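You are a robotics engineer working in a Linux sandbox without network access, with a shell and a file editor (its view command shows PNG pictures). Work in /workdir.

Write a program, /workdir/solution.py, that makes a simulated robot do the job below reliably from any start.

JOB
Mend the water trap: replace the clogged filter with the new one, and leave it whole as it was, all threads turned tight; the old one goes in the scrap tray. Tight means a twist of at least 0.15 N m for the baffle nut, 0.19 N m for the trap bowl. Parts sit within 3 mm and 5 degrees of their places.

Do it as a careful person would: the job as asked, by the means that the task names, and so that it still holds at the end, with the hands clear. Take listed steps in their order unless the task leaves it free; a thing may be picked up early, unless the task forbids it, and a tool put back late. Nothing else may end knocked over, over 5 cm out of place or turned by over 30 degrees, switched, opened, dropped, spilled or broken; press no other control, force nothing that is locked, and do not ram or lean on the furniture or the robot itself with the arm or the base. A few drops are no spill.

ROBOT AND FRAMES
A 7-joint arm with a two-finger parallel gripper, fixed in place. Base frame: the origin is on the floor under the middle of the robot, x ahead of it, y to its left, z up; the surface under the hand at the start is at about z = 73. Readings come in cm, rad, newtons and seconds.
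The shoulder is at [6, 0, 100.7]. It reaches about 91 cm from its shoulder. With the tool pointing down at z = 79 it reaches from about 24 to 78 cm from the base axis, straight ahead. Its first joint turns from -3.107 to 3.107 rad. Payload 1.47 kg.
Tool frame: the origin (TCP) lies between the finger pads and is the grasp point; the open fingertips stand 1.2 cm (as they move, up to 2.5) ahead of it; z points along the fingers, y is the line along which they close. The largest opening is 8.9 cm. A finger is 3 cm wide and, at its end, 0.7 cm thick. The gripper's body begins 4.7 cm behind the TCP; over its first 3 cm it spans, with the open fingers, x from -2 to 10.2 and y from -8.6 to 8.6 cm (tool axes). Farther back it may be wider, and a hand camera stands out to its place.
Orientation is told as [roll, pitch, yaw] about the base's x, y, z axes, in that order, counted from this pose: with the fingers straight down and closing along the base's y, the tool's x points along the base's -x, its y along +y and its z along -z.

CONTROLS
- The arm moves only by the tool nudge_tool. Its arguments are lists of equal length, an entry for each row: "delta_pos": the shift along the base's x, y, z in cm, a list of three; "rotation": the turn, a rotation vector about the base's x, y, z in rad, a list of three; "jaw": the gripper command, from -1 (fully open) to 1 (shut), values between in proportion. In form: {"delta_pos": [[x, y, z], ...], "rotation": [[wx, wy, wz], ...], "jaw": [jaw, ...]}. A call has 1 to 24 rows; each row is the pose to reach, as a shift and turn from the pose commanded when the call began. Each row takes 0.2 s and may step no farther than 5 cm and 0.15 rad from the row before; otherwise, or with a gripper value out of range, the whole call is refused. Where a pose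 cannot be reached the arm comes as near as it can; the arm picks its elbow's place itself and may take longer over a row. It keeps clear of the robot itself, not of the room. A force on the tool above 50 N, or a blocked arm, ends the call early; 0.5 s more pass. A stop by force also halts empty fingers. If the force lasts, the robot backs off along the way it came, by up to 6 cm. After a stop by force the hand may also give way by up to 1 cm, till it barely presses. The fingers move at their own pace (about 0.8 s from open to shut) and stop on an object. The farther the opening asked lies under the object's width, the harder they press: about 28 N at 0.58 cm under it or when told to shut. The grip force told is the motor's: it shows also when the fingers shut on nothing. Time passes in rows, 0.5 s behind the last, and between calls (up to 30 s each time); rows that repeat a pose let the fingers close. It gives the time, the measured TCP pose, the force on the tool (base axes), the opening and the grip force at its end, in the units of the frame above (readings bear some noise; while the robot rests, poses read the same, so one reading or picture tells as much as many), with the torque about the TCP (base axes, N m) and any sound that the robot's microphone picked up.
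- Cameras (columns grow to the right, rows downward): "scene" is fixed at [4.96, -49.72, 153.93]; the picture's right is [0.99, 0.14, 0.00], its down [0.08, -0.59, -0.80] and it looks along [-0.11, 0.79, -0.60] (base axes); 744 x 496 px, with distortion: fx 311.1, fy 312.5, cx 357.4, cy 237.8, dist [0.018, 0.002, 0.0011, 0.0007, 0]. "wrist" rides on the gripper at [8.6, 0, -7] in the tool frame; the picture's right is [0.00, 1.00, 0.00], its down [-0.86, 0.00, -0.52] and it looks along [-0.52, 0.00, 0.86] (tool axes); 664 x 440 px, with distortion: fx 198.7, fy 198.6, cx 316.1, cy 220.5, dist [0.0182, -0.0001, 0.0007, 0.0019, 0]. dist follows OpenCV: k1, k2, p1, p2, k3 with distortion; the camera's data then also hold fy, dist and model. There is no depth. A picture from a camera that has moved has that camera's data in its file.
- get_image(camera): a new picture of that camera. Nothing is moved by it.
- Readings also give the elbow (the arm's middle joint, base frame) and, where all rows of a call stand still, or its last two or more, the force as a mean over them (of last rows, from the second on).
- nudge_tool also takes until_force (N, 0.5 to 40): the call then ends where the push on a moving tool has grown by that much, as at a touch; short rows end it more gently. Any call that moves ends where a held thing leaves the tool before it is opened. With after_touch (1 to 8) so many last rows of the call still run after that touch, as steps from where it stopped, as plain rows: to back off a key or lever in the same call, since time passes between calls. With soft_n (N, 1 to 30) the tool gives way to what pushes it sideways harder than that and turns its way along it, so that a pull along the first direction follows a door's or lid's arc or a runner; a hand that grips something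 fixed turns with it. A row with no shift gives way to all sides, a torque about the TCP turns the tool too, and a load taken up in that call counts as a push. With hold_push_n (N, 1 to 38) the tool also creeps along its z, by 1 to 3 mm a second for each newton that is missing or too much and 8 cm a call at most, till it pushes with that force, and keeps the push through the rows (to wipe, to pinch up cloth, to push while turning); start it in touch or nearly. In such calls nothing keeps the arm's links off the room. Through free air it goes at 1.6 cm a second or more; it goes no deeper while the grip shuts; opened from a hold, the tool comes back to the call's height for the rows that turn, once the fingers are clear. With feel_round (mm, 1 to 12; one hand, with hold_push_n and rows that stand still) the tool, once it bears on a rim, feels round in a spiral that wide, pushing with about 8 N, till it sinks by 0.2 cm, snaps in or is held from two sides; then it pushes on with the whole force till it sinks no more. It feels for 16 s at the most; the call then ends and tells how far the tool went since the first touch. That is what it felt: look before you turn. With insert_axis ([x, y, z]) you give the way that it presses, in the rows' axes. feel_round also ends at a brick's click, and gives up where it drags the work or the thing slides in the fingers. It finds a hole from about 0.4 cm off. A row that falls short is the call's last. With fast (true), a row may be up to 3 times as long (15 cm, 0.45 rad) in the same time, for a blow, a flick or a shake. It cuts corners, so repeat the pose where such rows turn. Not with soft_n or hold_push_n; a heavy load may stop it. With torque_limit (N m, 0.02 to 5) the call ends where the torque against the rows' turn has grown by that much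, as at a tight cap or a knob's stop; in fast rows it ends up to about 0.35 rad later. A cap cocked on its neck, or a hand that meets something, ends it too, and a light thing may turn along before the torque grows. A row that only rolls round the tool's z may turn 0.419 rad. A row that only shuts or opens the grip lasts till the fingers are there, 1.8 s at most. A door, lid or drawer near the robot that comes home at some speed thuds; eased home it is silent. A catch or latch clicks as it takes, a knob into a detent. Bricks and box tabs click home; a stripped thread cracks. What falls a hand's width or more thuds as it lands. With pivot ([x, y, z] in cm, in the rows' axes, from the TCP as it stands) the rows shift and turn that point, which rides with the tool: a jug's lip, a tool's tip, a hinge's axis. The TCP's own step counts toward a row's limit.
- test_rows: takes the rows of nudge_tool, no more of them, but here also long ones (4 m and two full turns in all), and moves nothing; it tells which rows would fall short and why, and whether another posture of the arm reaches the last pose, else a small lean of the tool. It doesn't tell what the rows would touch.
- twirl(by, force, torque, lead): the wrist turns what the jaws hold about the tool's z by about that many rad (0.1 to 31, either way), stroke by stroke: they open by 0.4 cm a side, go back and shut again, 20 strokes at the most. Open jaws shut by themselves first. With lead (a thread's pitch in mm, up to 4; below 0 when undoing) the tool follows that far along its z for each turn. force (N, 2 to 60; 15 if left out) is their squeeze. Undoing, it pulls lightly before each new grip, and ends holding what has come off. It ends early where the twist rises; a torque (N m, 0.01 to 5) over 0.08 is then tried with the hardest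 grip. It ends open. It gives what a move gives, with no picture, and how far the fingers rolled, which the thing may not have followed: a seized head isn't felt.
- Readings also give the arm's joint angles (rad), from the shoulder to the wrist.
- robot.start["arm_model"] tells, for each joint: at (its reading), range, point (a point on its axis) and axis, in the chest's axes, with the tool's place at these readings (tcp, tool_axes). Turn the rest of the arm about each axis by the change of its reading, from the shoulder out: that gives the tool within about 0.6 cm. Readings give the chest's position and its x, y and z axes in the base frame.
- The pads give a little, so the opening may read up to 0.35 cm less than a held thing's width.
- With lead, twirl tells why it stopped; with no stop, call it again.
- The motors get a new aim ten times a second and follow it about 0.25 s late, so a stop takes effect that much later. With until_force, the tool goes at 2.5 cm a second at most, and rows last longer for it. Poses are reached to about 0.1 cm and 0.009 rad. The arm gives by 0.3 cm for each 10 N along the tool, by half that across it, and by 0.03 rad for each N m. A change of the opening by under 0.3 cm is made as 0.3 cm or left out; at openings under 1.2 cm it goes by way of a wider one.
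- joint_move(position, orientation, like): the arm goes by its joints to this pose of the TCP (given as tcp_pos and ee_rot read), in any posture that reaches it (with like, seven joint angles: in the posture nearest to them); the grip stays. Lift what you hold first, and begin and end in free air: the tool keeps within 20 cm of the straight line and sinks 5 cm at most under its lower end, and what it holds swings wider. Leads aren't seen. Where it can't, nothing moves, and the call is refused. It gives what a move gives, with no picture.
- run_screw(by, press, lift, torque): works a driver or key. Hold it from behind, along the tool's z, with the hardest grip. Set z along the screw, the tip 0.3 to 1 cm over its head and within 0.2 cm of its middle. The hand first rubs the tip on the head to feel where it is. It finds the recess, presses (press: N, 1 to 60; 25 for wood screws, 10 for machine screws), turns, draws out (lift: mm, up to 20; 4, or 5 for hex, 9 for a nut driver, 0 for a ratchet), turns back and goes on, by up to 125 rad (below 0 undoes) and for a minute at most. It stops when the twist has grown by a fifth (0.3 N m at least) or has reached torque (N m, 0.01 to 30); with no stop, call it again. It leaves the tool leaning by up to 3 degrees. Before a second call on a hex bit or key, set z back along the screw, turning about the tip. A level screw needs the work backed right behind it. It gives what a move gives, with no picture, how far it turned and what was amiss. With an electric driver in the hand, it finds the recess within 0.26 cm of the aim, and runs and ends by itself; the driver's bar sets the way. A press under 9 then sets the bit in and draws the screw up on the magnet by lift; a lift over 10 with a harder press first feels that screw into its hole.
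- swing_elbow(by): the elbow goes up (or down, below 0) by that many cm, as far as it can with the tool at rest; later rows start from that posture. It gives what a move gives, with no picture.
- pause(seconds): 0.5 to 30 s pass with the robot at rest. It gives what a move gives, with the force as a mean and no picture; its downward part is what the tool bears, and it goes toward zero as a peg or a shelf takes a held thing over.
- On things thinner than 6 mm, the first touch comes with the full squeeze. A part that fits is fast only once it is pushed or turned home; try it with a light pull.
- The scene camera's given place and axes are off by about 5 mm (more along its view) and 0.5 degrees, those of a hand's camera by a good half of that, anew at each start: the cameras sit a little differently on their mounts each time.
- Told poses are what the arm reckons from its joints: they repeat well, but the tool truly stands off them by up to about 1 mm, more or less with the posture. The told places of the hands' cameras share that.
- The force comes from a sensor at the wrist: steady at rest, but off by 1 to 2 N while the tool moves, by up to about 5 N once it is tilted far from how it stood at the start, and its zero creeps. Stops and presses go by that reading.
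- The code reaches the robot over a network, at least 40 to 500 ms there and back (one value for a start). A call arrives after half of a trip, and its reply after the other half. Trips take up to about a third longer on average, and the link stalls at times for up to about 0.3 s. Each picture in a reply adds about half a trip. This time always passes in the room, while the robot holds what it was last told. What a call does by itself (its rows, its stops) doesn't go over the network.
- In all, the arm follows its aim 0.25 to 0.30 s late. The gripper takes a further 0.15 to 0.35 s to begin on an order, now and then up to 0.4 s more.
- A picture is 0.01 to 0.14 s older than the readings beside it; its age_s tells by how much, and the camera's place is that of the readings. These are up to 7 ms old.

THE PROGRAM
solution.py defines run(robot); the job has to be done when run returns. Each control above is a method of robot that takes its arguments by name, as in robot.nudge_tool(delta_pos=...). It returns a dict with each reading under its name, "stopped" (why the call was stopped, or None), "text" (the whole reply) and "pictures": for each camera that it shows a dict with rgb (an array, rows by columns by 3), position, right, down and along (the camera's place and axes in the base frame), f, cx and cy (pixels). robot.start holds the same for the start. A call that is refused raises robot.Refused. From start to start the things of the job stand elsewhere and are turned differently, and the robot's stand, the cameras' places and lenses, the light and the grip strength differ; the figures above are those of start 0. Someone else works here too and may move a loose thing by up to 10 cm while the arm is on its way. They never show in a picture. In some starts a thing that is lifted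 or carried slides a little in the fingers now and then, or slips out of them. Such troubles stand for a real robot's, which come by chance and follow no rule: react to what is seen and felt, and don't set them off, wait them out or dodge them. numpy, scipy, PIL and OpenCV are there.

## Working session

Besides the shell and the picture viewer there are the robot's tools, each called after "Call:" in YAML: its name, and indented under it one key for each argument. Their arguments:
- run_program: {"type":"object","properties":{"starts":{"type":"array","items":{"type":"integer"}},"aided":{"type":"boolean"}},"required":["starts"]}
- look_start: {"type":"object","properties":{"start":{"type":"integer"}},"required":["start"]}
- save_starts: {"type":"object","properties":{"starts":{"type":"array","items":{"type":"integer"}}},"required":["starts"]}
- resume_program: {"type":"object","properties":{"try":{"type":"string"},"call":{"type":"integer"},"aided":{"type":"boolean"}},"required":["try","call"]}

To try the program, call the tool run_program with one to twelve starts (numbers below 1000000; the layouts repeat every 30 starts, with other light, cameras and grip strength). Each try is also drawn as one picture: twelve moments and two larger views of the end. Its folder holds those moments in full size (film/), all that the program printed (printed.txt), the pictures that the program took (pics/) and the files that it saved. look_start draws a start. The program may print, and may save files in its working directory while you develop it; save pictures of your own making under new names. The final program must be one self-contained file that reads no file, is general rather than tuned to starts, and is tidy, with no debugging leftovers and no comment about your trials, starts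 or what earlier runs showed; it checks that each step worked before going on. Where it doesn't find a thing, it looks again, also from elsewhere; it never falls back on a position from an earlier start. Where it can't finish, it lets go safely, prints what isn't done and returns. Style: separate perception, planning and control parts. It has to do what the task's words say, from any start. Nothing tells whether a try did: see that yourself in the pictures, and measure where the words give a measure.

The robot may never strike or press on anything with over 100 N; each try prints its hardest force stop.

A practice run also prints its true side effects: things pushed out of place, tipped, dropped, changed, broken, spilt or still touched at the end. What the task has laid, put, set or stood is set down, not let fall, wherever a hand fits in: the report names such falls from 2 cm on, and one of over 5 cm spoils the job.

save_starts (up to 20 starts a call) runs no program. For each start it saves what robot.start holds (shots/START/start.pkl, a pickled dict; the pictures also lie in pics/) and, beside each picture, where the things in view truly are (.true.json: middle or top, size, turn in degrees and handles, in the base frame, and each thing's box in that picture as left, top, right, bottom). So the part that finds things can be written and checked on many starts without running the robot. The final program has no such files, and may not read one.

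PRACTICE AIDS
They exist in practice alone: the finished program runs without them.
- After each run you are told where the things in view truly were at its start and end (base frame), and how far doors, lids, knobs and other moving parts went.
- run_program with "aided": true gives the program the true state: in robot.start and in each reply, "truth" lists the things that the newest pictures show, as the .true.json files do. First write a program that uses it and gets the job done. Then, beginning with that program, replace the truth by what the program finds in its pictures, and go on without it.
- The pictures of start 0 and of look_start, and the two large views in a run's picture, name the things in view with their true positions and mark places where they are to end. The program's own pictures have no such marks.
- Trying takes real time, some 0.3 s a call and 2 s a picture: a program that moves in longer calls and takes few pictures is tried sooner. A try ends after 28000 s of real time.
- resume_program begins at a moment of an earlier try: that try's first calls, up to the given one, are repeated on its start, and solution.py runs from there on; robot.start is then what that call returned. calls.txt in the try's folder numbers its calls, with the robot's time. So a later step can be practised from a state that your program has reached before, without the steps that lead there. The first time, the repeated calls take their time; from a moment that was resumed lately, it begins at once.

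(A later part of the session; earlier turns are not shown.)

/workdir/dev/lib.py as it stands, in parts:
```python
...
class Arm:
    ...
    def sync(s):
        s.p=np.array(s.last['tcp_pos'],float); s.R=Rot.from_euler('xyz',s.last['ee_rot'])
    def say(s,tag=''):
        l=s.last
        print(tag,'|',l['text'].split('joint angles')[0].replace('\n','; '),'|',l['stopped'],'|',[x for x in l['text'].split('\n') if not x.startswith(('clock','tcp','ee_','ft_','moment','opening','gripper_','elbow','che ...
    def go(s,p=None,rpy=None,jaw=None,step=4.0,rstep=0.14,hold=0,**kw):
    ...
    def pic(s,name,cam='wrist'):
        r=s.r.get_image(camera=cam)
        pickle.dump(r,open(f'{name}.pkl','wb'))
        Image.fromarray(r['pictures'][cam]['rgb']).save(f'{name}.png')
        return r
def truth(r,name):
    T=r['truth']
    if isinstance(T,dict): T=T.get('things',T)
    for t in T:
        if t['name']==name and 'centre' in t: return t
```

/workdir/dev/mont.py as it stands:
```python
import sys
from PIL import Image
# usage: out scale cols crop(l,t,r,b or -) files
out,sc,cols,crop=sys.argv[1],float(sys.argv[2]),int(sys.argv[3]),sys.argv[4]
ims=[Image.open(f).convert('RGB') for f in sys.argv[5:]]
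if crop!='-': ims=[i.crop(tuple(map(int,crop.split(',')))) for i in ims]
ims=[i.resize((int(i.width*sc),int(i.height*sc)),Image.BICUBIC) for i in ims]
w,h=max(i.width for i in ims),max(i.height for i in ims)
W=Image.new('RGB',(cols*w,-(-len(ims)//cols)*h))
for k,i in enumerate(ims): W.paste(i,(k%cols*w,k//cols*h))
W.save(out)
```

View /workdir/pics/ortho.png

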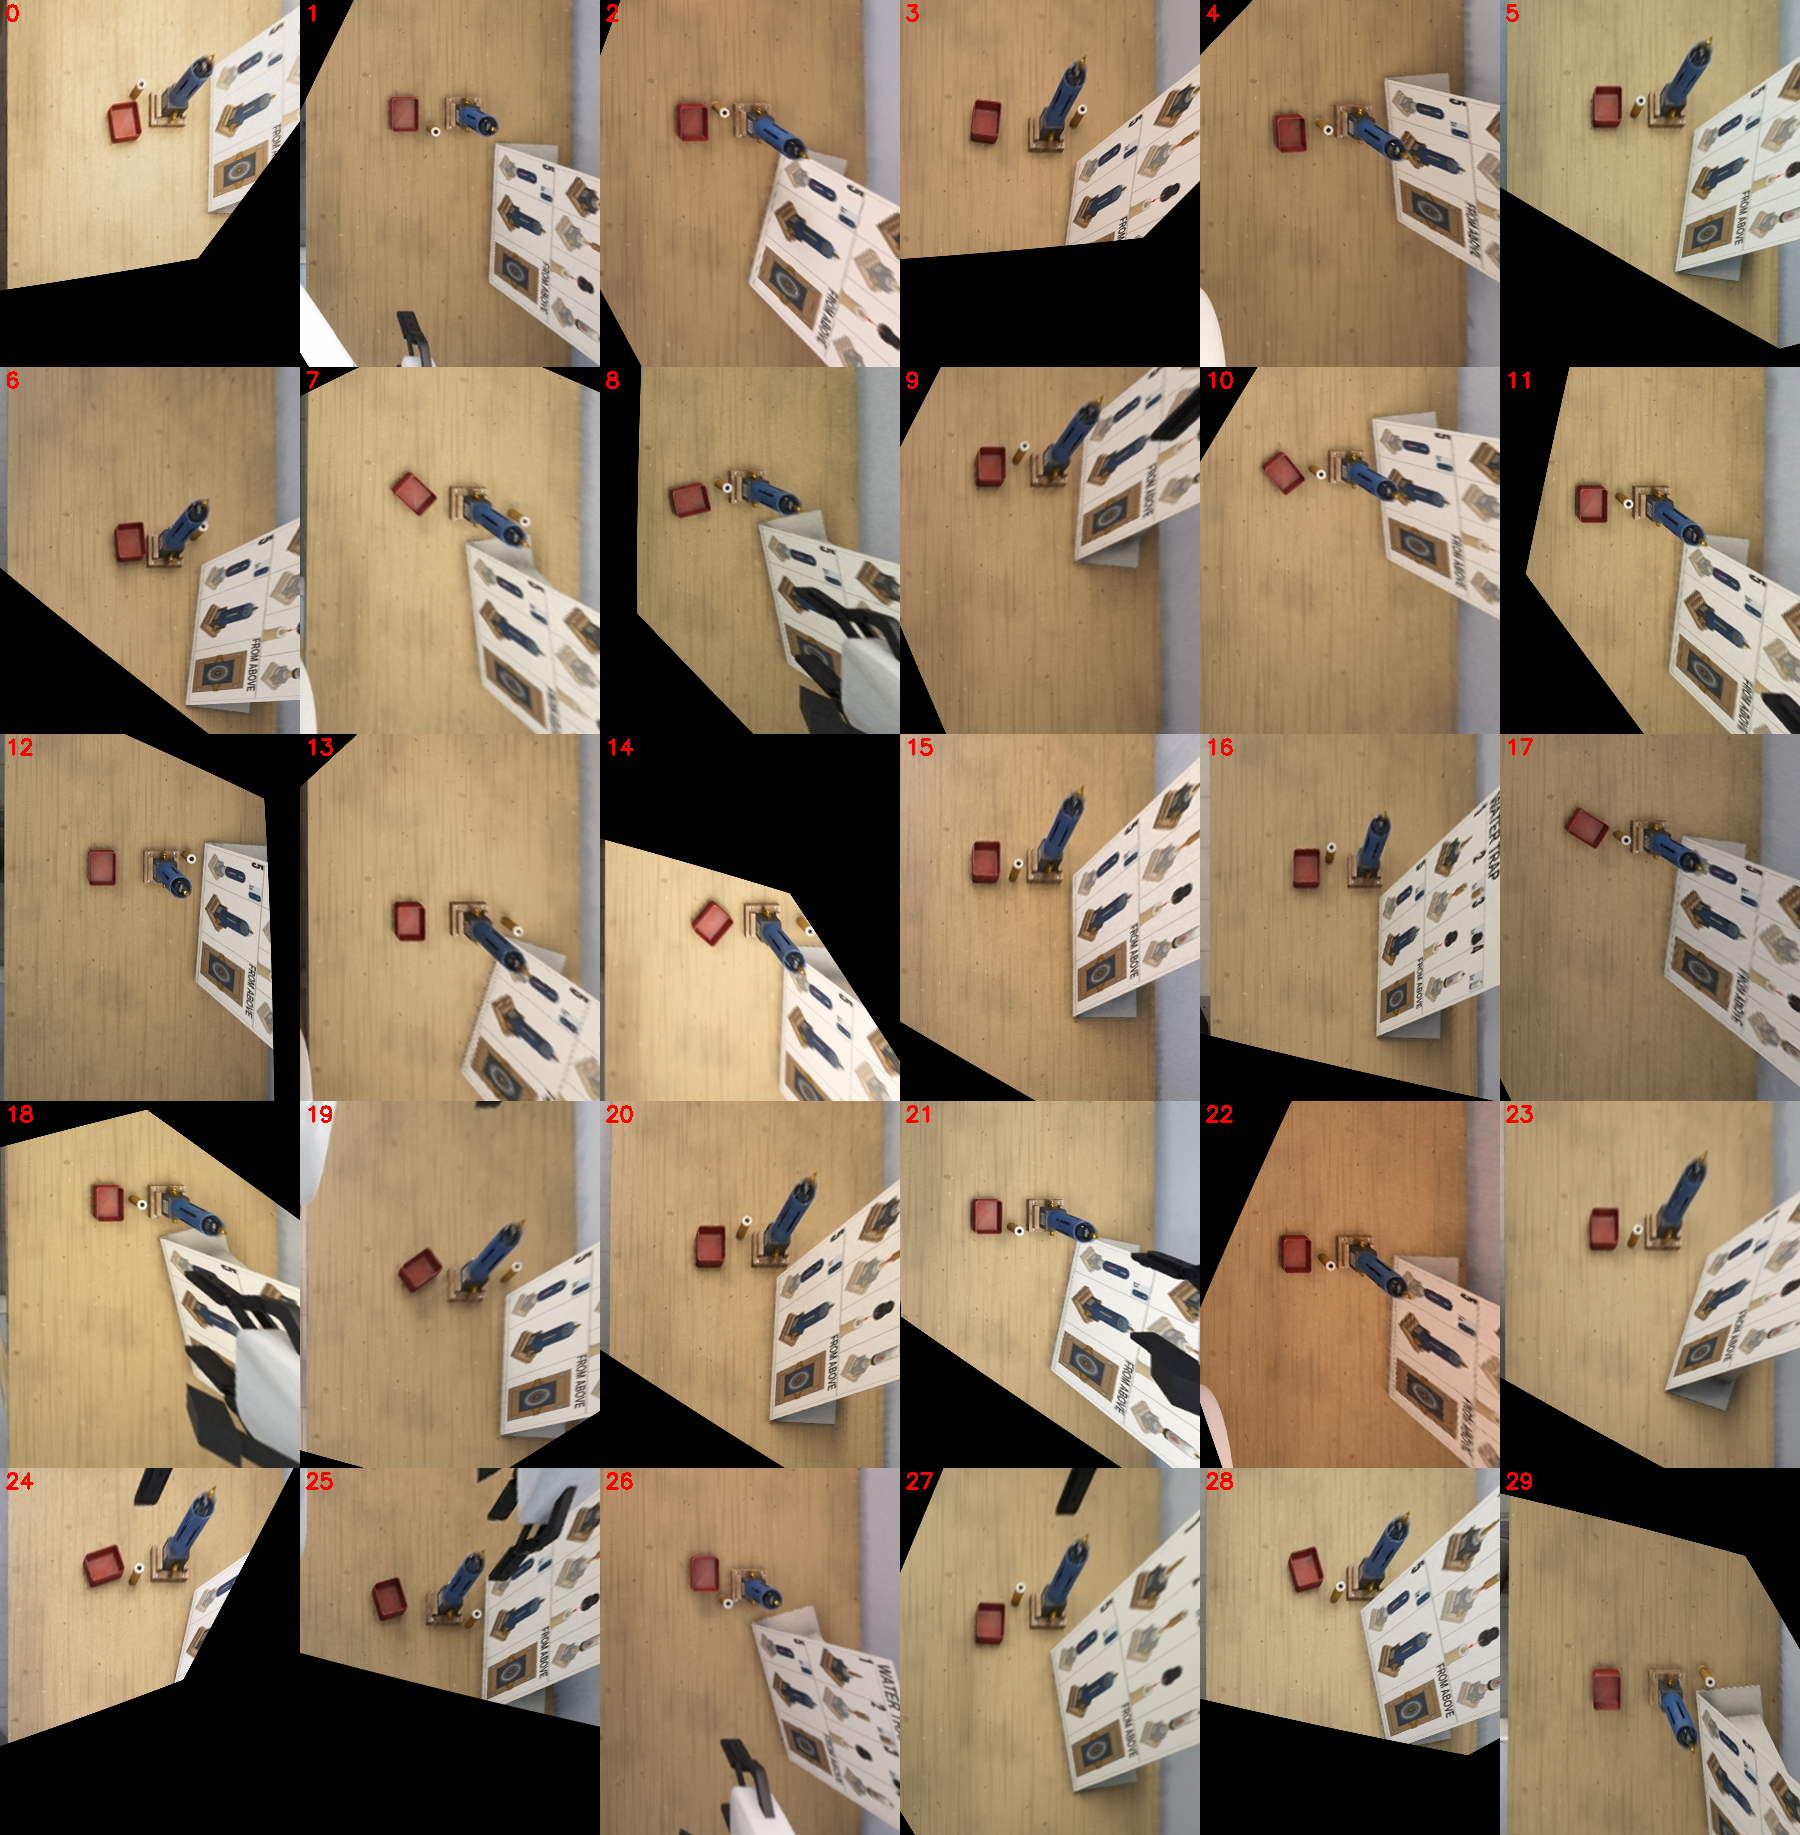

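```bash
cd /workdir; cat >> dev/lib.py <<'E'
def J(w): return float(np.clip(1-2*w/8.9,-1,1))
def grip(a,w,n=2):
    a.jaw=J(w); a.last=a.r.nudge_tool(delta_pos=[[0,0,0]]*n,rotation=[[0,0,0]]*n,jaw=[a.jaw]*n); return a.last
def tr(a):
    r=a.r.get_image(camera='wrist')
    for t in r['truth']:
        if 'centre' in t and 'leaf' not in t['name']: print('     T',t['name'],t['centre'],t['yaw'],t['tilt'])
def home(a,p,yaw):
    az=np.arctan2(p[1],p[0]-6)
    q7=(az-yaw-np.pi+np.pi)%(2*np.pi)-np.pi
    a.last=a.r.joint_move(position=list(map(float,p)),orientation=[0,0,float(yaw)],like=[float(az),0.4,0,1.4,0,1.0,float(q7)])
    a.p=np.array(p,float); a.R=Rot.from_euler('xyz',[0,0,yaw])
E
cat > dev/e2.py <<'E'
def run(robot):
    a=Arm(robot)
    c=np.array(truth(robot.start,'trap bowl')['centre'])
    Y=-np.pi/2
    home(a,[50,c[1],105],Y); a.say('home')
    a.go([c[0],c[1],93]); a.say()
    a.go([c[0],c[1],83.5],jaw=J(7.5)); a.say('at guard'); a.pic('g0')
    grip(a,5.3); a.say('grip'); a.pic('g1')
    for k in range(6):
        a.go(a.p+[0,0,0.3],hold=2); a.say('lift')
    a.go([c[0],c[1],95],step=1.5); a.say('up'); a.pic('g2'); tr(a)
    a.go([c[0]-6,c[1]+14,95]); 
    a.go([c[0]-6,c[1]+14,80.5]); a.say()
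    a.go([c[0]-6,c[1]+14,78],step=0.2,until_force=3); a.say('set')
    grip(a,7.5); a.go(a.p+[0,0,14]); a.pic('g3'); tr(a)
    a.go([c[0],c[1],93]); a.pic('b0')
    a.go([c[0]-0,c[1]+4,90]); a.pic('b1')
    a.go([c[0],c[1],93]);
    a.go([c[0],c[1],83.5],jaw=J(6.5)); a.say('at bowl'); a.pic('b2')
    a.last=robot.twirl(by=-3.0,force=30,lead=-1.5); print(a.last['text']); a.sync(); tr(a)
    a.last=robot.twirl(by=-3.0,force=30,lead=-1.5); print(a.last['text']); a.sync(); tr(a)
E
cat dev/lib.py dev/e2.py > solution.py
```

```text
(no output)
```

Call:
run_program:
  starts: [27]
  aided: true

```text
start 27: the program ran to its end; ended at 82 s after 33 calls; force stops 0; side effects: none; picture: runs/005_start27/film.png
truly, at the start (base frame, cm): new filter middle [54.5, 18.1, 74.7], turned -36.0 degrees; baffle nut middle [64.0, 15.0, 83.3], turned -90.0 degrees; trap bowl middle [64.0, 15.0, 82.8], turned -90.0 degrees; bowl guard middle [64.0, 15.0, 81.0], turned -90.0 degrees; clogged filter middle [64.0, 15.0, 80.9], turned -90.0 degrees; scrap tray top [46.7, 10.6, 73.4], turned 88.0 degrees; scrap tray middle [46.7, 10.6, 74.1], turned 88.0 degrees; water trap leaflet middle [77.9, -15.7, 86.3], turned -80.0 degrees
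truly, at the end (base frame, cm): new filter middle [54.5, 18.1, 74.7], turned -36.0 degrees; baffle nut middle [64.0, 15.0, 83.3], turned -90.0 degrees; trap bowl middle [64.0, 15.0, 83.0], turned -105.0 degrees; bowl guard middle [57.7, 27.7, 76.6], turned -89.0 degrees; clogged filter middle [64.0, 15.0, 80.9], turned -90.0 degrees; scrap tray top [46.7, 10.6, 73.4], turned 88.0 degrees; scrap tray middle [46.7, 10.6, 74.1], turned 88.0 degrees; water trap leaflet middle [77.9, -15.7, 86.3], turned -80.0 degrees
rce: [0.5, -0.2, 0.9]; moment: [-0.02, -0.05, -0.01]; opening: 5.59; gripper_force: 16.7;  | stopped in row 3: the force on the tool changed by as much as was asked; the commanded pose now lies on the row's line, as far along as the tool got | ['joint angles: [0.464, 0.6, 0.051, 1.681, -0.038, 0.859, -1.042]', "joints allow a turn about the tool's z of: [4.712, -2.443]", "stopped in row 3: the force on the tool changed by as much as was asked; the commanded pose now lies on the row's line, as far along as the tool got"]
     T new filter [54.5, 18.1, 74.7] -36.0 0
     T baffle nut [64.0, 15.0, 83.3] -90.0 0
     T trap bowl [64.0, 15.0, 82.8] -90.0 0
     T bowl guard [57.7, 27.7, 76.6] -89.0 0
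     T clogged filter [64.0, 15.0, 80.9] -90.0 0
     T scrap tray [46.7, 10.6, 74.1] 88.0 0
at bowl | clock: 31.2; tcp_pos: [63.92, 14.99, 83.48]; ee_rot: [0.0, 0.002, -1.569]; ft_force: [-0.1, 0.0, -0.1]; moment: [-0.01, 0.0, 0.0]; opening: 6.53; gripper_force: 0.0;  | None | ['joint angles: [0.262, 0.567, -0.01, 1.649, 0.009, 0.923, -1.325]', "joints allow a turn about the tool's z of: [4.887, -2.269]"]
clock: 62.4
tcp_pos: [64.15, 14.95, 83.67]
ee_rot: [0.003, -0.001, -0.663]
ft_force: [0.1, 0.0, -0.1]
mean force: [0.03, 0.07, -0.13]
moment: [-0.01, 0.01, 0.0]
opening: 7.07
gripper_force: 0.0
joint angles: [0.003, 0.592, 0.302, 1.637, -0.206, 0.941, -2.1]
elbow: [26.5, 1.59, 122.21]
chest position: [0.0, 0.01, 100.7]
chest axes: [[1.0, 0.0, 0.0], [0.0, 1.0, 0.0], [0.0, 0.0, 1.0]]
fingers rolled: -3.002
strokes: 4
     T new filter [54.5, 18.1, 74.7] -36.0 0
     T baffle nut [64.0, 15.0, 83.3] -90.0 0
     T trap bowl [64.0, 15.0, 82.9] 83.0 0
     T bowl guard [57.7, 27.7, 76.6] -89.0 0
     T clogged filter [64.0, 15.0, 80.9] -90.0 0
     T scrap tray [46.7, 10.6, 74.1] 88.0 0
clock: 82.2
tcp_pos: [64.07, 15.01, 83.81]
ee_rot: [0.009, 0.0, 0.243]
ft_force: [-0.1, 0.2, -0.2]
mean force: [-0.08, 0.12, -0.06]
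moment: [-0.03, -0.01, 0.0]
opening: 7.07
gripper_force: 0.1
joint angles: [-0.159, 0.632, 0.508, 1.625, -0.344, 0.976, -2.922]
elbow: [27.19, -0.8, 121.58]
chest position: [0.0, 0.01, 100.7]
chest axes: [[1.0, 0.0, 0.0], [0.0, 1.0, 0.0], [0.0, 0.0, 1.0]]
fingers rolled: -3.002
strokes: 2
     T new filter [54.5, 18.1, 74.7] -36.0 0
     T baffle nut [64.0, 15.0, 83.3] -90.0 0
     T trap bowl [64.0, 15.0, 83.0] -105.0 0
     T bowl guard [57.7, 27.7, 76.6] -89.0 0
     T clogged filter [64.0, 15.0, 80.9] -90.0 0
     T scrap tray [46.7, 10.6, 74.1] 88.0 0
```

```bash
cd /workdir; R=runs/005_start27; head -22 $R/printed.txt | cut -c1-230;  python3 dev/mont.py pics/m2.png 1.6 4 170,60,470,400 $R/g[0-3].png $R/b[0-2].png
```

```text
home | clock: 2.4; tcp_pos: [49.95, 15.06, 104.93]; ee_rot: [-0.002, 0.0, -1.569]; ft_force: [-0.1, -0.1, -0.3]; moment: [0.0, -0.02, 0.01]; opening: 8.89; gripper_force: 0.0;  | None | ['joint angles: [0.374, -0.051, -0.044, 1.86
 | clock: 4.0; tcp_pos: [64.08, 14.95, 93.08]; ee_rot: [0.0, 0.002, -1.569]; ft_force: [-0.1, 0.3, 0.3]; moment: [-0.04, -0.03, 0.0]; opening: 8.89; gripper_force: 0.1;  | None | ['joint angles: [0.302, 0.468, -0.065, 1.518, 0.033
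at guard | clock: 5.1; tcp_pos: [64.03, 15.05, 83.54]; ee_rot: [-0.002, 0.0, -1.569]; ft_force: [-0.5, 0.3, 0.1]; moment: [-0.06, -0.07, 0.0]; opening: 7.49; gripper_force: 0.1;  | None | ['joint angles: [0.293, 0.574, -0.049, 1.6
grip | clock: 7.7; tcp_pos: [64.05, 15.04, 83.54]; ee_rot: [0.0, 0.002, -1.569]; ft_force: [3.0, 1.2, 0.0]; mean force: [1.98, 0.71, -0.05]; moment: [-0.03, 0.03, -0.02]; opening: 5.59; gripper_force: 16.7;  | None | ['mean force:
lift | clock: 9.1; tcp_pos: [64.05, 15.04, 83.54]; ee_rot: [0.0, 0.002, -1.569]; ft_force: [4.8, 1.5, -3.2]; mean force: [4.89, 1.56, -3.23]; moment: [-0.01, -0.04, -0.01]; opening: 5.59; gripper_force: 16.7;  | None | ['mean forc
lift | clock: 10.3; tcp_pos: [64.04, 15.04, 83.54]; ee_rot: [0.0, 0.002, -1.569]; ft_force: [7.5, 2.3, -7.9]; mean force: [7.61, 2.25, -7.97]; moment: [0.0, -0.13, -0.01]; opening: 5.59; gripper_force: 16.0;  | None | ['mean force
lift | clock: 11.5; tcp_pos: [64.05, 15.04, 83.55]; ee_rot: [-0.002, 0.002, -1.567]; ft_force: [10.2, 2.9, -12.5]; mean force: [10.31, 2.87, -12.59]; moment: [0.01, -0.13, 0.01]; opening: 5.59; gripper_force: 15.9;  | None | ['mea
lift | clock: 12.7; tcp_pos: [64.06, 15.0, 83.77]; ee_rot: [-0.003, 0.0, -1.567]; ft_force: [11.4, 2.9, -15.3]; mean force: [11.71, 2.96, -15.31]; moment: [0.0, -0.1, 0.02]; opening: 5.59; gripper_force: 16.9;  | None | ['mean for
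lift | clock: 13.8; tcp_pos: [64.08, 14.96, 84.01]; ee_rot: [-0.003, 0.0, -1.567]; ft_force: [11.6, 2.7, -15.4]; mean force: [11.77, 2.73, -15.73]; moment: [0.01, -0.1, 0.03]; opening: 5.59; gripper_force: 16.5;  | None | ['mean f
lift | clock: 15.0; tcp_pos: [64.05, 14.93, 84.38]; ee_rot: [-0.004, -0.001, -1.569]; ft_force: [10.5, 1.5, -15.4]; mean force: [11.04, 1.56, -15.7]; moment: [0.01, -0.16, 0.01]; opening: 5.59; gripper_force: 16.1;  | None | ['mea
up | clock: 17.0; tcp_pos: [64.03, 15.04, 95.0]; ee_rot: [0.0, 0.001, -1.567]; ft_force: [-0.4, 0.1, -0.5]; moment: [-0.02, -0.06, 0.0]; opening: 5.59; gripper_force: 16.4;  | None | ['joint angles: [0.284, 0.454, -0.04, 1.484, 0.
     T new filter [54.5, 18.1, 74.7] -36.0 0
     T baffle nut [64.0, 15.0, 83.3] -90.0 0
     T trap bowl [64.0, 15.0, 82.8] -90.0 0
     T bowl guard [64.0, 15.1, 90.9] -90.0 1
     T clogged filter [64.0, 15.0, 80.9] -90.0 0
     T scrap tray [46.7, 10.6, 74.1] 88.0 0
 | clock: 20.1; tcp_pos: [58.1, 28.93, 80.82]; ee_rot: [0.002, 0.002, -1.571]; ft_force: [-0.5, -1.9, 5.5]; moment: [-0.07, 0.02, 0.01]; opening: 5.59; gripper_force: 16.9;  | None | ['joint angles: [0.464, 0.602, 0.049, 1.679, -0
set | clock: 21.2; tcp_pos: [58.06, 28.96, 80.79]; ee_rot: [0.002, 0.002, -1.569]; ft_force: [0.5, -0.2, 0.9]; moment: [-0.02, -0.05, -0.01]; opening: 5.59; gripper_force: 16.7;  | stopped in row 3: the force on the tool changed b
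     T new filter [54.5, 18.1, 74.7] -36.0 0
     T baffle nut [64.0, 15.0, 83.3] -90.0 0
     T trap bowl [64.0, 15.0, 82.8] -90.0 0
```

View /workdir/pics/m2.png

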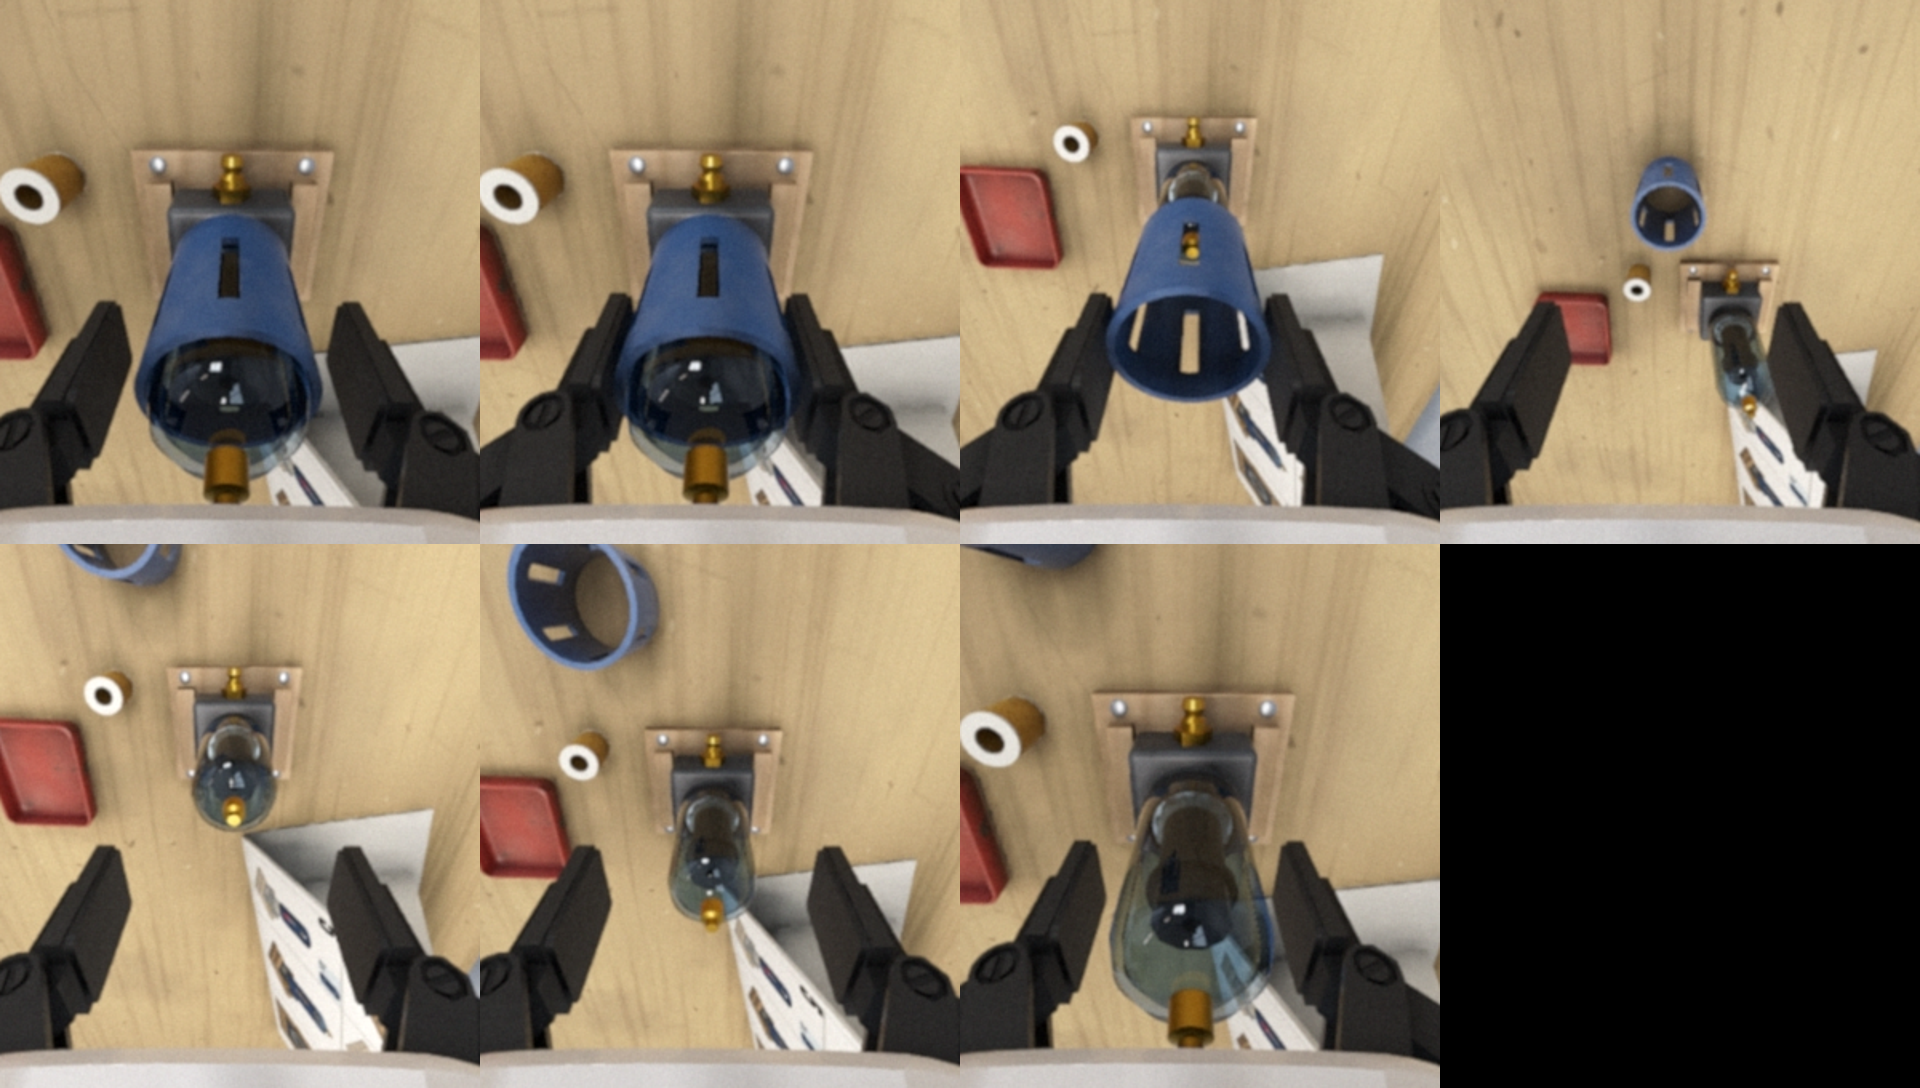

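View /workdir/runs/005_start27/film.png

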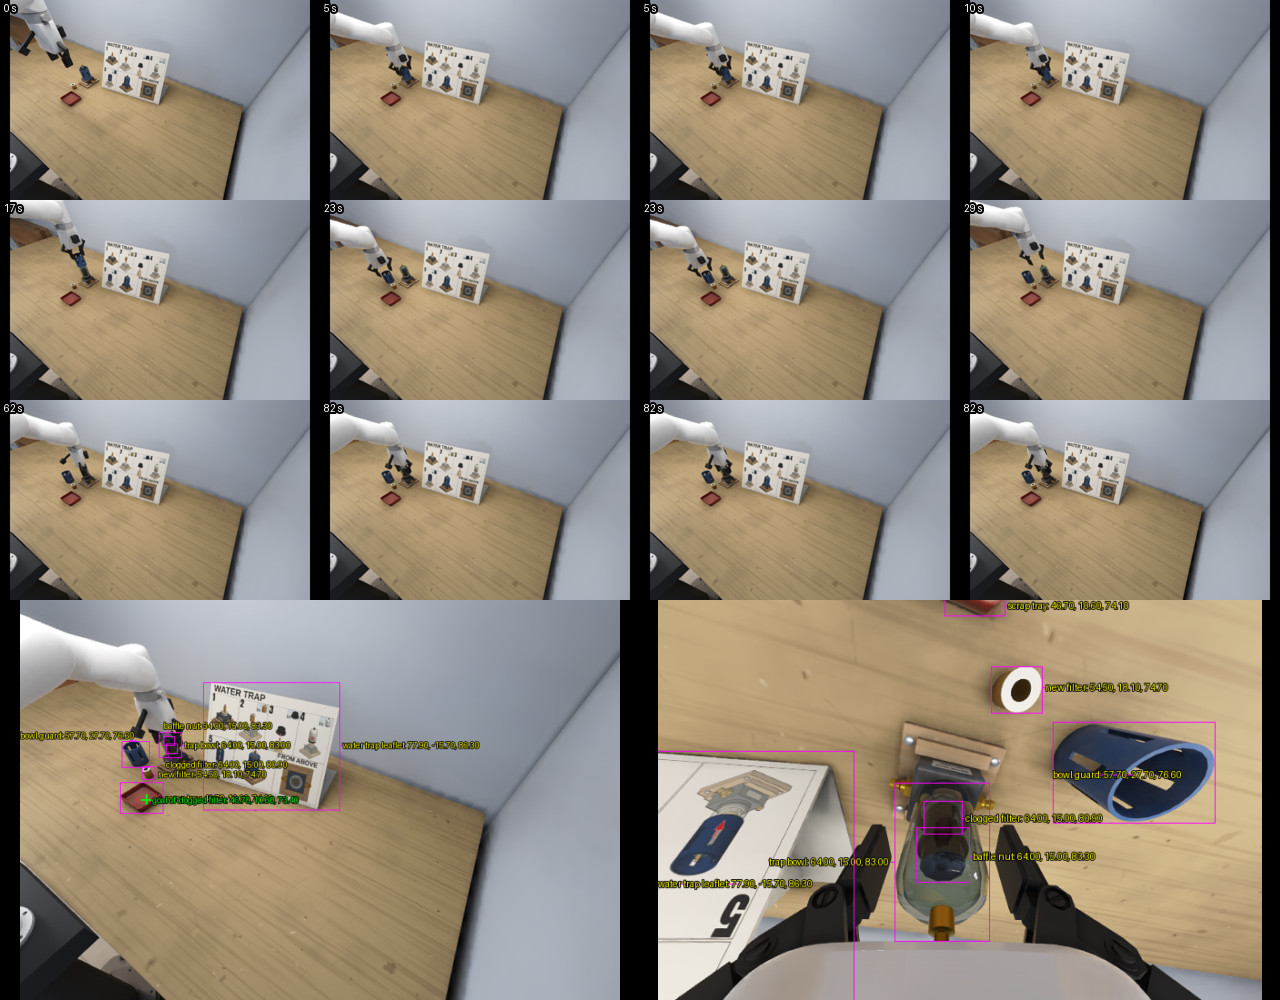

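```bash
cd /workdir; tail -4 runs/005_start27/calls.txt; cat >> dev/lib.py <<'E'
def tw(a,**kw):
    a.last=a.r.twirl(**kw); a.sync(); t=a.last['text'].split('\n')
    print('twirl',kw,[x for x in t if not x.startswith(('chest','elbow','joint a','mean'))],a.last['stopped'])
    return a.last
E
cat > dev/e3.py <<'E'
def run(robot):
    a=Arm(robot); a.jaw=J(7)
    c=np.array([64,15.])
    for k in range(8):
        a.go([c[0],c[1],a.p[2]],[0,0,-2.0],jaw=J(6.5))
        r=tw(a,by=-4.18,force=20,lead=-2.0); tr(a)
        if r['opening']<5.2: break
    a.jaw=1
    a.go([c[0],c[1],a.p[2]+1],step=0.3); a.say(); tr(a)
    a.go([c[0],c[1],93],step=1.5); a.say(); tr(a); a.pic('h0')
    a.go([c[0],c[1]+24,93],[0,0,-1.57]); 
    a.go([c[0],c[1]+24,81]); a.say(); a.pic('h1')
    a.go([c[0],c[1]+24,77],step=0.2,until_force=3); a.say('set')
    grip(a,7.0); a.go(a.p+[0,0,14]); a.pic('h2'); tr(a)
    a.go([c[0],c[1],92]); a.pic('n0')
    a.go([c[0],c[1],87]); a.pic('n1')
    a.go([c[0],c[1]+6,86],[0,0,-1.57]); a.go([c[0],c[1]+7,81],[-0.6,0,-1.57][:0] or Rot.from_rotvec([-0.5,0,0])*Rot.from_euler('z',-1.57)); a.pic('n2')
    a.go([c[0],c[1]+6,88],[0,0,-1.57]); a.go([c[0],c[1],88],[0,0,-2.0])
    a.go([c[0],c[1],84.5],jaw=J(5)); a.pic('n3')
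    grip(a,0); a.say('nut'); a.pic('n4')
E
cat dev/lib.py dev/e3.py > solution.py
```

```text
30 62.4 s twirl
31 62.4 s get_image
32 82.2 s twirl
33 82.2 s get_image
```

Call:
resume_program:
  try: "runs/005_start27"
  call: 33
  aided: true

```text
start 27: the program ran to its end; ended at 206 s after 38 calls; force stops 0; side effects: trap baffle is still touched; picture: runs/006_start27/film.png
truly, at the start (base frame, cm): new filter middle [54.5, 18.1, 74.7], turned -36.0 degrees; baffle nut middle [64.0, 15.0, 83.3], turned -90.0 degrees; trap bowl middle [64.0, 15.0, 82.8], turned -90.0 degrees; bowl guard middle [64.0, 15.0, 81.0], turned -90.0 degrees; clogged filter middle [64.0, 15.0, 80.9], turned -90.0 degrees; scrap tray top [46.7, 10.6, 73.4], turned 88.0 degrees; scrap tray middle [46.7, 10.6, 74.1], turned 88.0 degrees; water trap leaflet middle [77.9, -15.7, 86.3], turned -80.0 degrees
truly, at the end (base frame, cm): new filter middle [54.5, 18.1, 74.7], turned -36.0 degrees; baffle nut middle [64.0, 15.0, 83.3], turned -90.0 degrees; trap bowl middle [64.0, 39.1, 77.8], turned -82.0 degrees; bowl guard middle [57.7, 27.7, 76.6], turned -89.0 degrees; clogged filter middle [64.0, 15.0, 80.9], turned -90.0 degrees; scrap tray top [46.7, 10.6, 73.4], turned 88.0 degrees; scrap tray middle [46.7, 10.6, 74.1], turned 88.0 degrees; water trap leaflet middle [77.9, -15.7, 86.3], turned -80.0 degrees
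rn about the tool's z of: [6.283, -0.349]"]
     T new filter [54.5, 18.1, 74.7] -36.0 0
     T baffle nut [64.0, 15.0, 83.3] -90.0 0
     T trap bowl [64.0, 15.0, 85.0] 23.0 1
     T bowl guard [57.7, 27.7, 76.6] -89.0 0
     T clogged filter [64.0, 15.0, 80.9] -90.0 0
     T scrap tray [46.7, 10.6, 74.1] 88.0 0
 | clock: 178.0; tcp_pos: [64.01, 15.07, 93.06]; ee_rot: [-0.003, -0.004, 0.27]; ft_force: [-0.2, 0.1, -0.4]; moment: [-0.02, -0.04, 0.0]; opening: 4.76; gripper_force: 28.0;  | None | ['joint angles: [-0.248, 0.552, 0.658, 1.515, -0.356, 1.192, -2.943]', "joints allow a turn about the tool's z of: [6.283, -0.175]"]
     T new filter [54.5, 18.1, 74.7] -36.0 0
     T baffle nut [64.0, 15.0, 83.3] -90.0 0
     T trap bowl [63.9, 15.1, 92.1] 23.0 1
     T bowl guard [57.7, 27.7, 76.6] -89.0 0
     T clogged filter [64.0, 15.0, 80.9] -90.0 0
     T scrap tray [46.7, 10.6, 74.1] 88.0 0
 | clock: 183.9; tcp_pos: [64.11, 39.09, 81.17]; ee_rot: [-0.002, -0.002, -1.571]; ft_force: [-0.2, 0.3, -0.5]; moment: [-0.05, -0.03, 0.0]; opening: 4.76; gripper_force: 27.5;  | None | ['joint angles: [0.449, 1.047, 0.297, 0.918, -0.274, 1.211, -0.871]', "joints allow a turn about the tool's z of: [4.189, -2.269]"]
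set | clock: 187.8; tcp_pos: [64.09, 39.06, 78.69]; ee_rot: [-0.002, -0.002, -1.571]; ft_force: [-0.5, -0.1, 0.6]; moment: [-0.01, -0.06, 0.01]; opening: 4.76; gripper_force: 27.3;  | stopped in row 15: the force on the tool changed by as much as was asked; the commanded pose now lies on the row's line, as far along as the tool got | ['joint angles: [0.449, 1.077, 0.291, 0.935, -0.279, 1.164, -0.867]', "joints allow a turn about the tool's z of: [4.189, -2.269]", "stopped in row 15: the force on the tool changed by as much as was asked; the commanded pose now lies on the row's line, as far along as the tool got"]
     T new filter [54.5, 18.1, 74.7] -36.0 0
     T baffle nut [64.0, 15.0, 83.3] -90.0 0
     T trap bowl [64.0, 39.1, 77.8] -82.0 0
     T bowl guard [57.7, 27.7, 76.6] -89.0 0
     T clogged filter [64.0, 15.0, 80.9] -90.0 0
     T scrap tray [46.7, 10.6, 74.1] 88.0 0
nut | clock: 205.7; tcp_pos: [64.01, 14.89, 84.4]; ee_rot: [0.005, 0.004, -1.996]; ft_force: [2.3, -1.0, 0.1]; mean force: [0.88, -0.26, 0.12]; moment: [0.14, 0.11, 0.0]; opening: 2.96; gripper_force: 27.9;  | None | ['mean force: [0.88, -0.26, 0.12]', 'joint angles: [0.077, 0.564, 0.211, 1.644, -0.138, 0.942, -0.806]', "joints allow a turn about the tool's z of: [4.363, -2.618]"]
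```

```bash
cd /workdir; R=runs/006_start27; grep -E "^twirl|T trap" $R/printed.txt | cut -c1-420;  python3 dev/mont.py pics/m2.png 1.6 4 170,60,470,400 $R/h[0-2].png $R/n[0-4].png
```

```text
twirl {'by': -4.18, 'force': 20, 'lead': -2.0} ['clock: 110.8', 'tcp_pos: [64.08, 15.01, 83.97]', 'ee_rot: [0.005, -0.002, -0.95]', 'ft_force: [-0.1, 0.1, 0.0]', 'moment: [-0.03, -0.01, 0.0]', 'opening: 7.05', 'gripper_force: 0.1', 'fingers rolled: -4.189', 'strokes: 3'] None
     T trap bowl [64.0, 15.0, 83.1] 134.0 0
twirl {'by': -4.18, 'force': 20, 'lead': -2.0} ['clock: 137.7', 'tcp_pos: [64.08, 14.95, 84.09]', 'ee_rot: [0.007, 0.001, -0.956]', 'ft_force: [-0.1, -0.2, 0.1]', 'moment: [0.02, -0.02, 0.0]', 'opening: 7.05', 'gripper_force: 0.1', 'fingers rolled: -4.189', 'strokes: 3'] None
     T trap bowl [64.0, 15.0, 83.3] 14.0 0
twirl {'by': -4.18, 'force': 20, 'lead': -2.0} ['clock: 163.9', 'tcp_pos: [64.04, 15.0, 84.3]', 'ee_rot: [0.008, 0.0, -0.955]', 'ft_force: [-0.2, 0.1, 0.0]', 'moment: [-0.02, -0.04, 0.01]', 'opening: 7.05', 'gripper_force: 0.1', 'fingers rolled: -4.189', 'strokes: 3'] None
     T trap bowl [64.0, 15.0, 83.4] -107.0 0
twirl {'by': -4.18, 'force': 20, 'lead': -2.0} ['clock: 174.7', 'tcp_pos: [64.0, 15.0, 84.81]', 'ee_rot: [-0.003, -0.004, 0.27]', 'ft_force: [-0.3, 0.0, -0.4]', 'moment: [-0.01, -0.05, 0.0]', 'opening: 4.76', 'gripper_force: 27.5', 'fingers rolled: -2.269', 'strokes: 2', 'stopped: it has come off its thread and is still held'] it has come off its thread and is still held
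     T trap bowl [63.9, 15.0, 83.9] 23.0 1
     T trap bowl [64.0, 15.0, 85.0] 23.0 1
     T trap bowl [63.9, 15.1, 92.1] 23.0 1
     T trap bowl [64.0, 39.1, 77.8] -82.0 0
```

View /workdir/pics/m2.png

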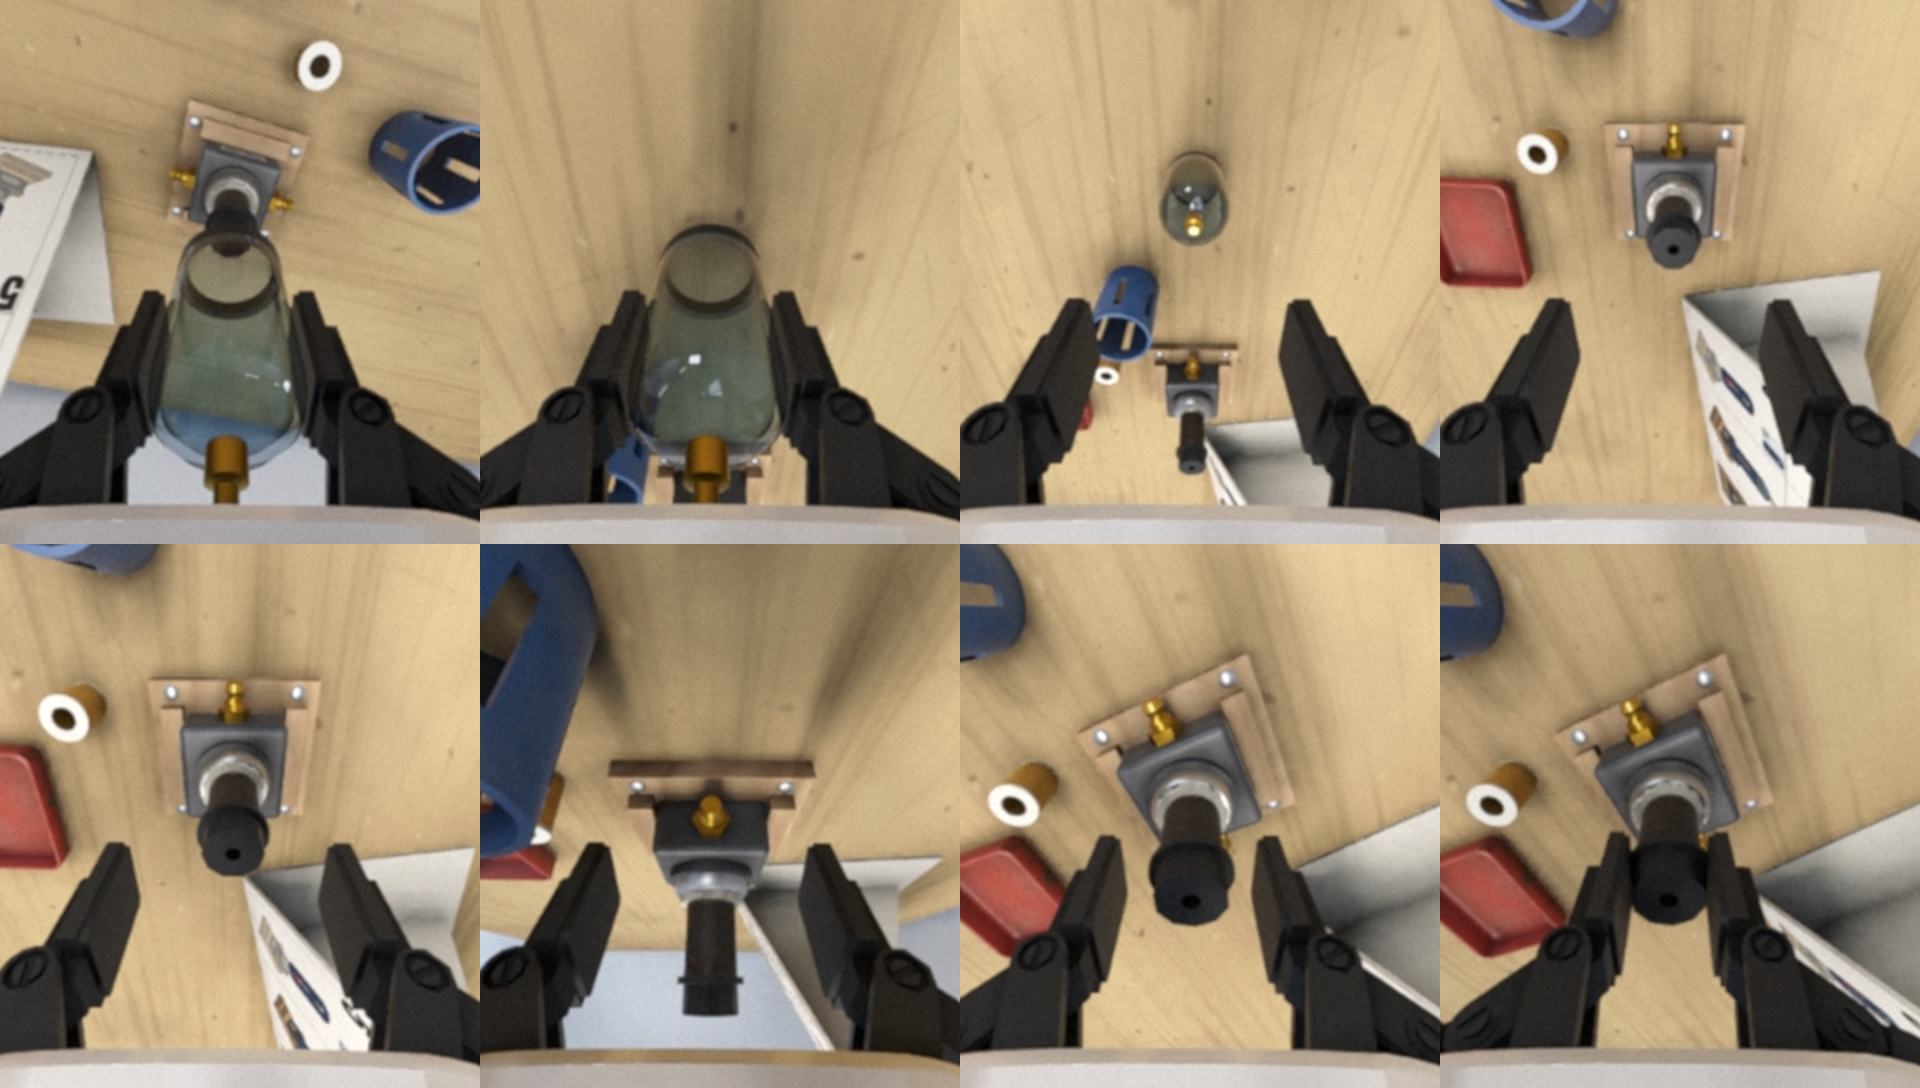

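```bash
cd /workdir; tail -12 runs/006_start27/calls.txt; cat > dev/e4.py <<'E'
def run(robot):
    a=Arm(robot); a.jaw=J(5)
    c=np.array([64,15.])
    a.go([c[0],c[1],90],jaw=J(5))
    a.go([52,-2,90],[0,0,-1.57]); a.go([52,-2,78])
    for w in (8.9,7,5.6,4.8,3.5,2.6,0):
        grip(a,w); a.go([52,-2,76.2]); a.go([52,-2,73.5],step=0.15,until_force=3); print(w,a.last['opening'],a.last['tcp_pos'],a.last['ft_force']); a.go([52,-2,77])
    a.go([52,-2,90],jaw=J(4.5)); a.go([c[0],c[1],90],[0,0,-2.0])
    a.go([c[0],c[1],85.5]); 
    grip(a,0); a.say('nut'); a.pic('n4')
    for k in range(12):
        a.go([c[0],c[1],a.p[2]],[0,0,-2.0],jaw=J(4.5))
        r=tw(a,by=-4.19,force=20,lead=-1.0); tr(a)
        if r['stopped']: break
    a.jaw=1
    a.go([c[0],c[1],a.p[2]+2],step=0.3); a.say(); tr(a); a.pic('n5')
    a.go([c[0],c[1],90],step=1.5); a.say(); 
    a.go([c[0]-14,c[1]+14,90],[0,0,-1.57]); 
    a.go([c[0]-14,c[1]+14,78]); a.say(); a.pic('n6')
    a.go([c[0]-14,c[1]+14,74],step=0.2,until_force=3); a.say('set')
    grip(a,4.5); a.go(a.p+[0,0,5]); a.pic('n7'); tr(a); a.go(a.p+[0,0,10]); 
    a.go([c[0],c[1],88]); a.pic('f0')
    a.go([c[0],c[1],82.8],jaw=J(4.2)); a.pic('f1')
    grip(a,2.3); a.say('filter')
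    for k in range(4):
        a.go(a.p+[0,0,0.3],hold=2); a.say('lift')
    a.go([c[0],c[1],89],step=1); a.say(); a.pic('f2'); tr(a)
    a.go([46.7,10.6,89]); a.go([46.7,10.6,79]); a.go([46.7,10.6,75],step=0.2,until_force=3); a.say('tray')
    grip(a,4.2); a.go(a.p+[0,0,12]); a.pic('f3')
    a.go([c[0],c[1],88]); a.pic('s0')
    a.go([c[0],c[1]+6,86],[0,0,-1.57]); a.go([c[0],c[1]+4,82],Rot.from_rotvec([-0.5,0,0])*Rot.from_euler('z',-1.57),jaw=-1); a.pic('s1')
    a.go([c[0],c[1]+4,90],[0,0,-1.57]); tr(a)
E
cat dev/lib.py dev/e4.py > solution.py
```

```text
60 194.8 s get_image
61 196.2 s nudge_tool
62 196.2 s get_image
63 197.4 s nudge_tool
64 199.6 s nudge_tool
65 199.6 s get_image
66 201.2 s nudge_tool
67 202.6 s nudge_tool
68 203.9 s nudge_tool
69 203.9 s get_image
70 205.7 s nudge_tool
71 205.8 s get_image
```

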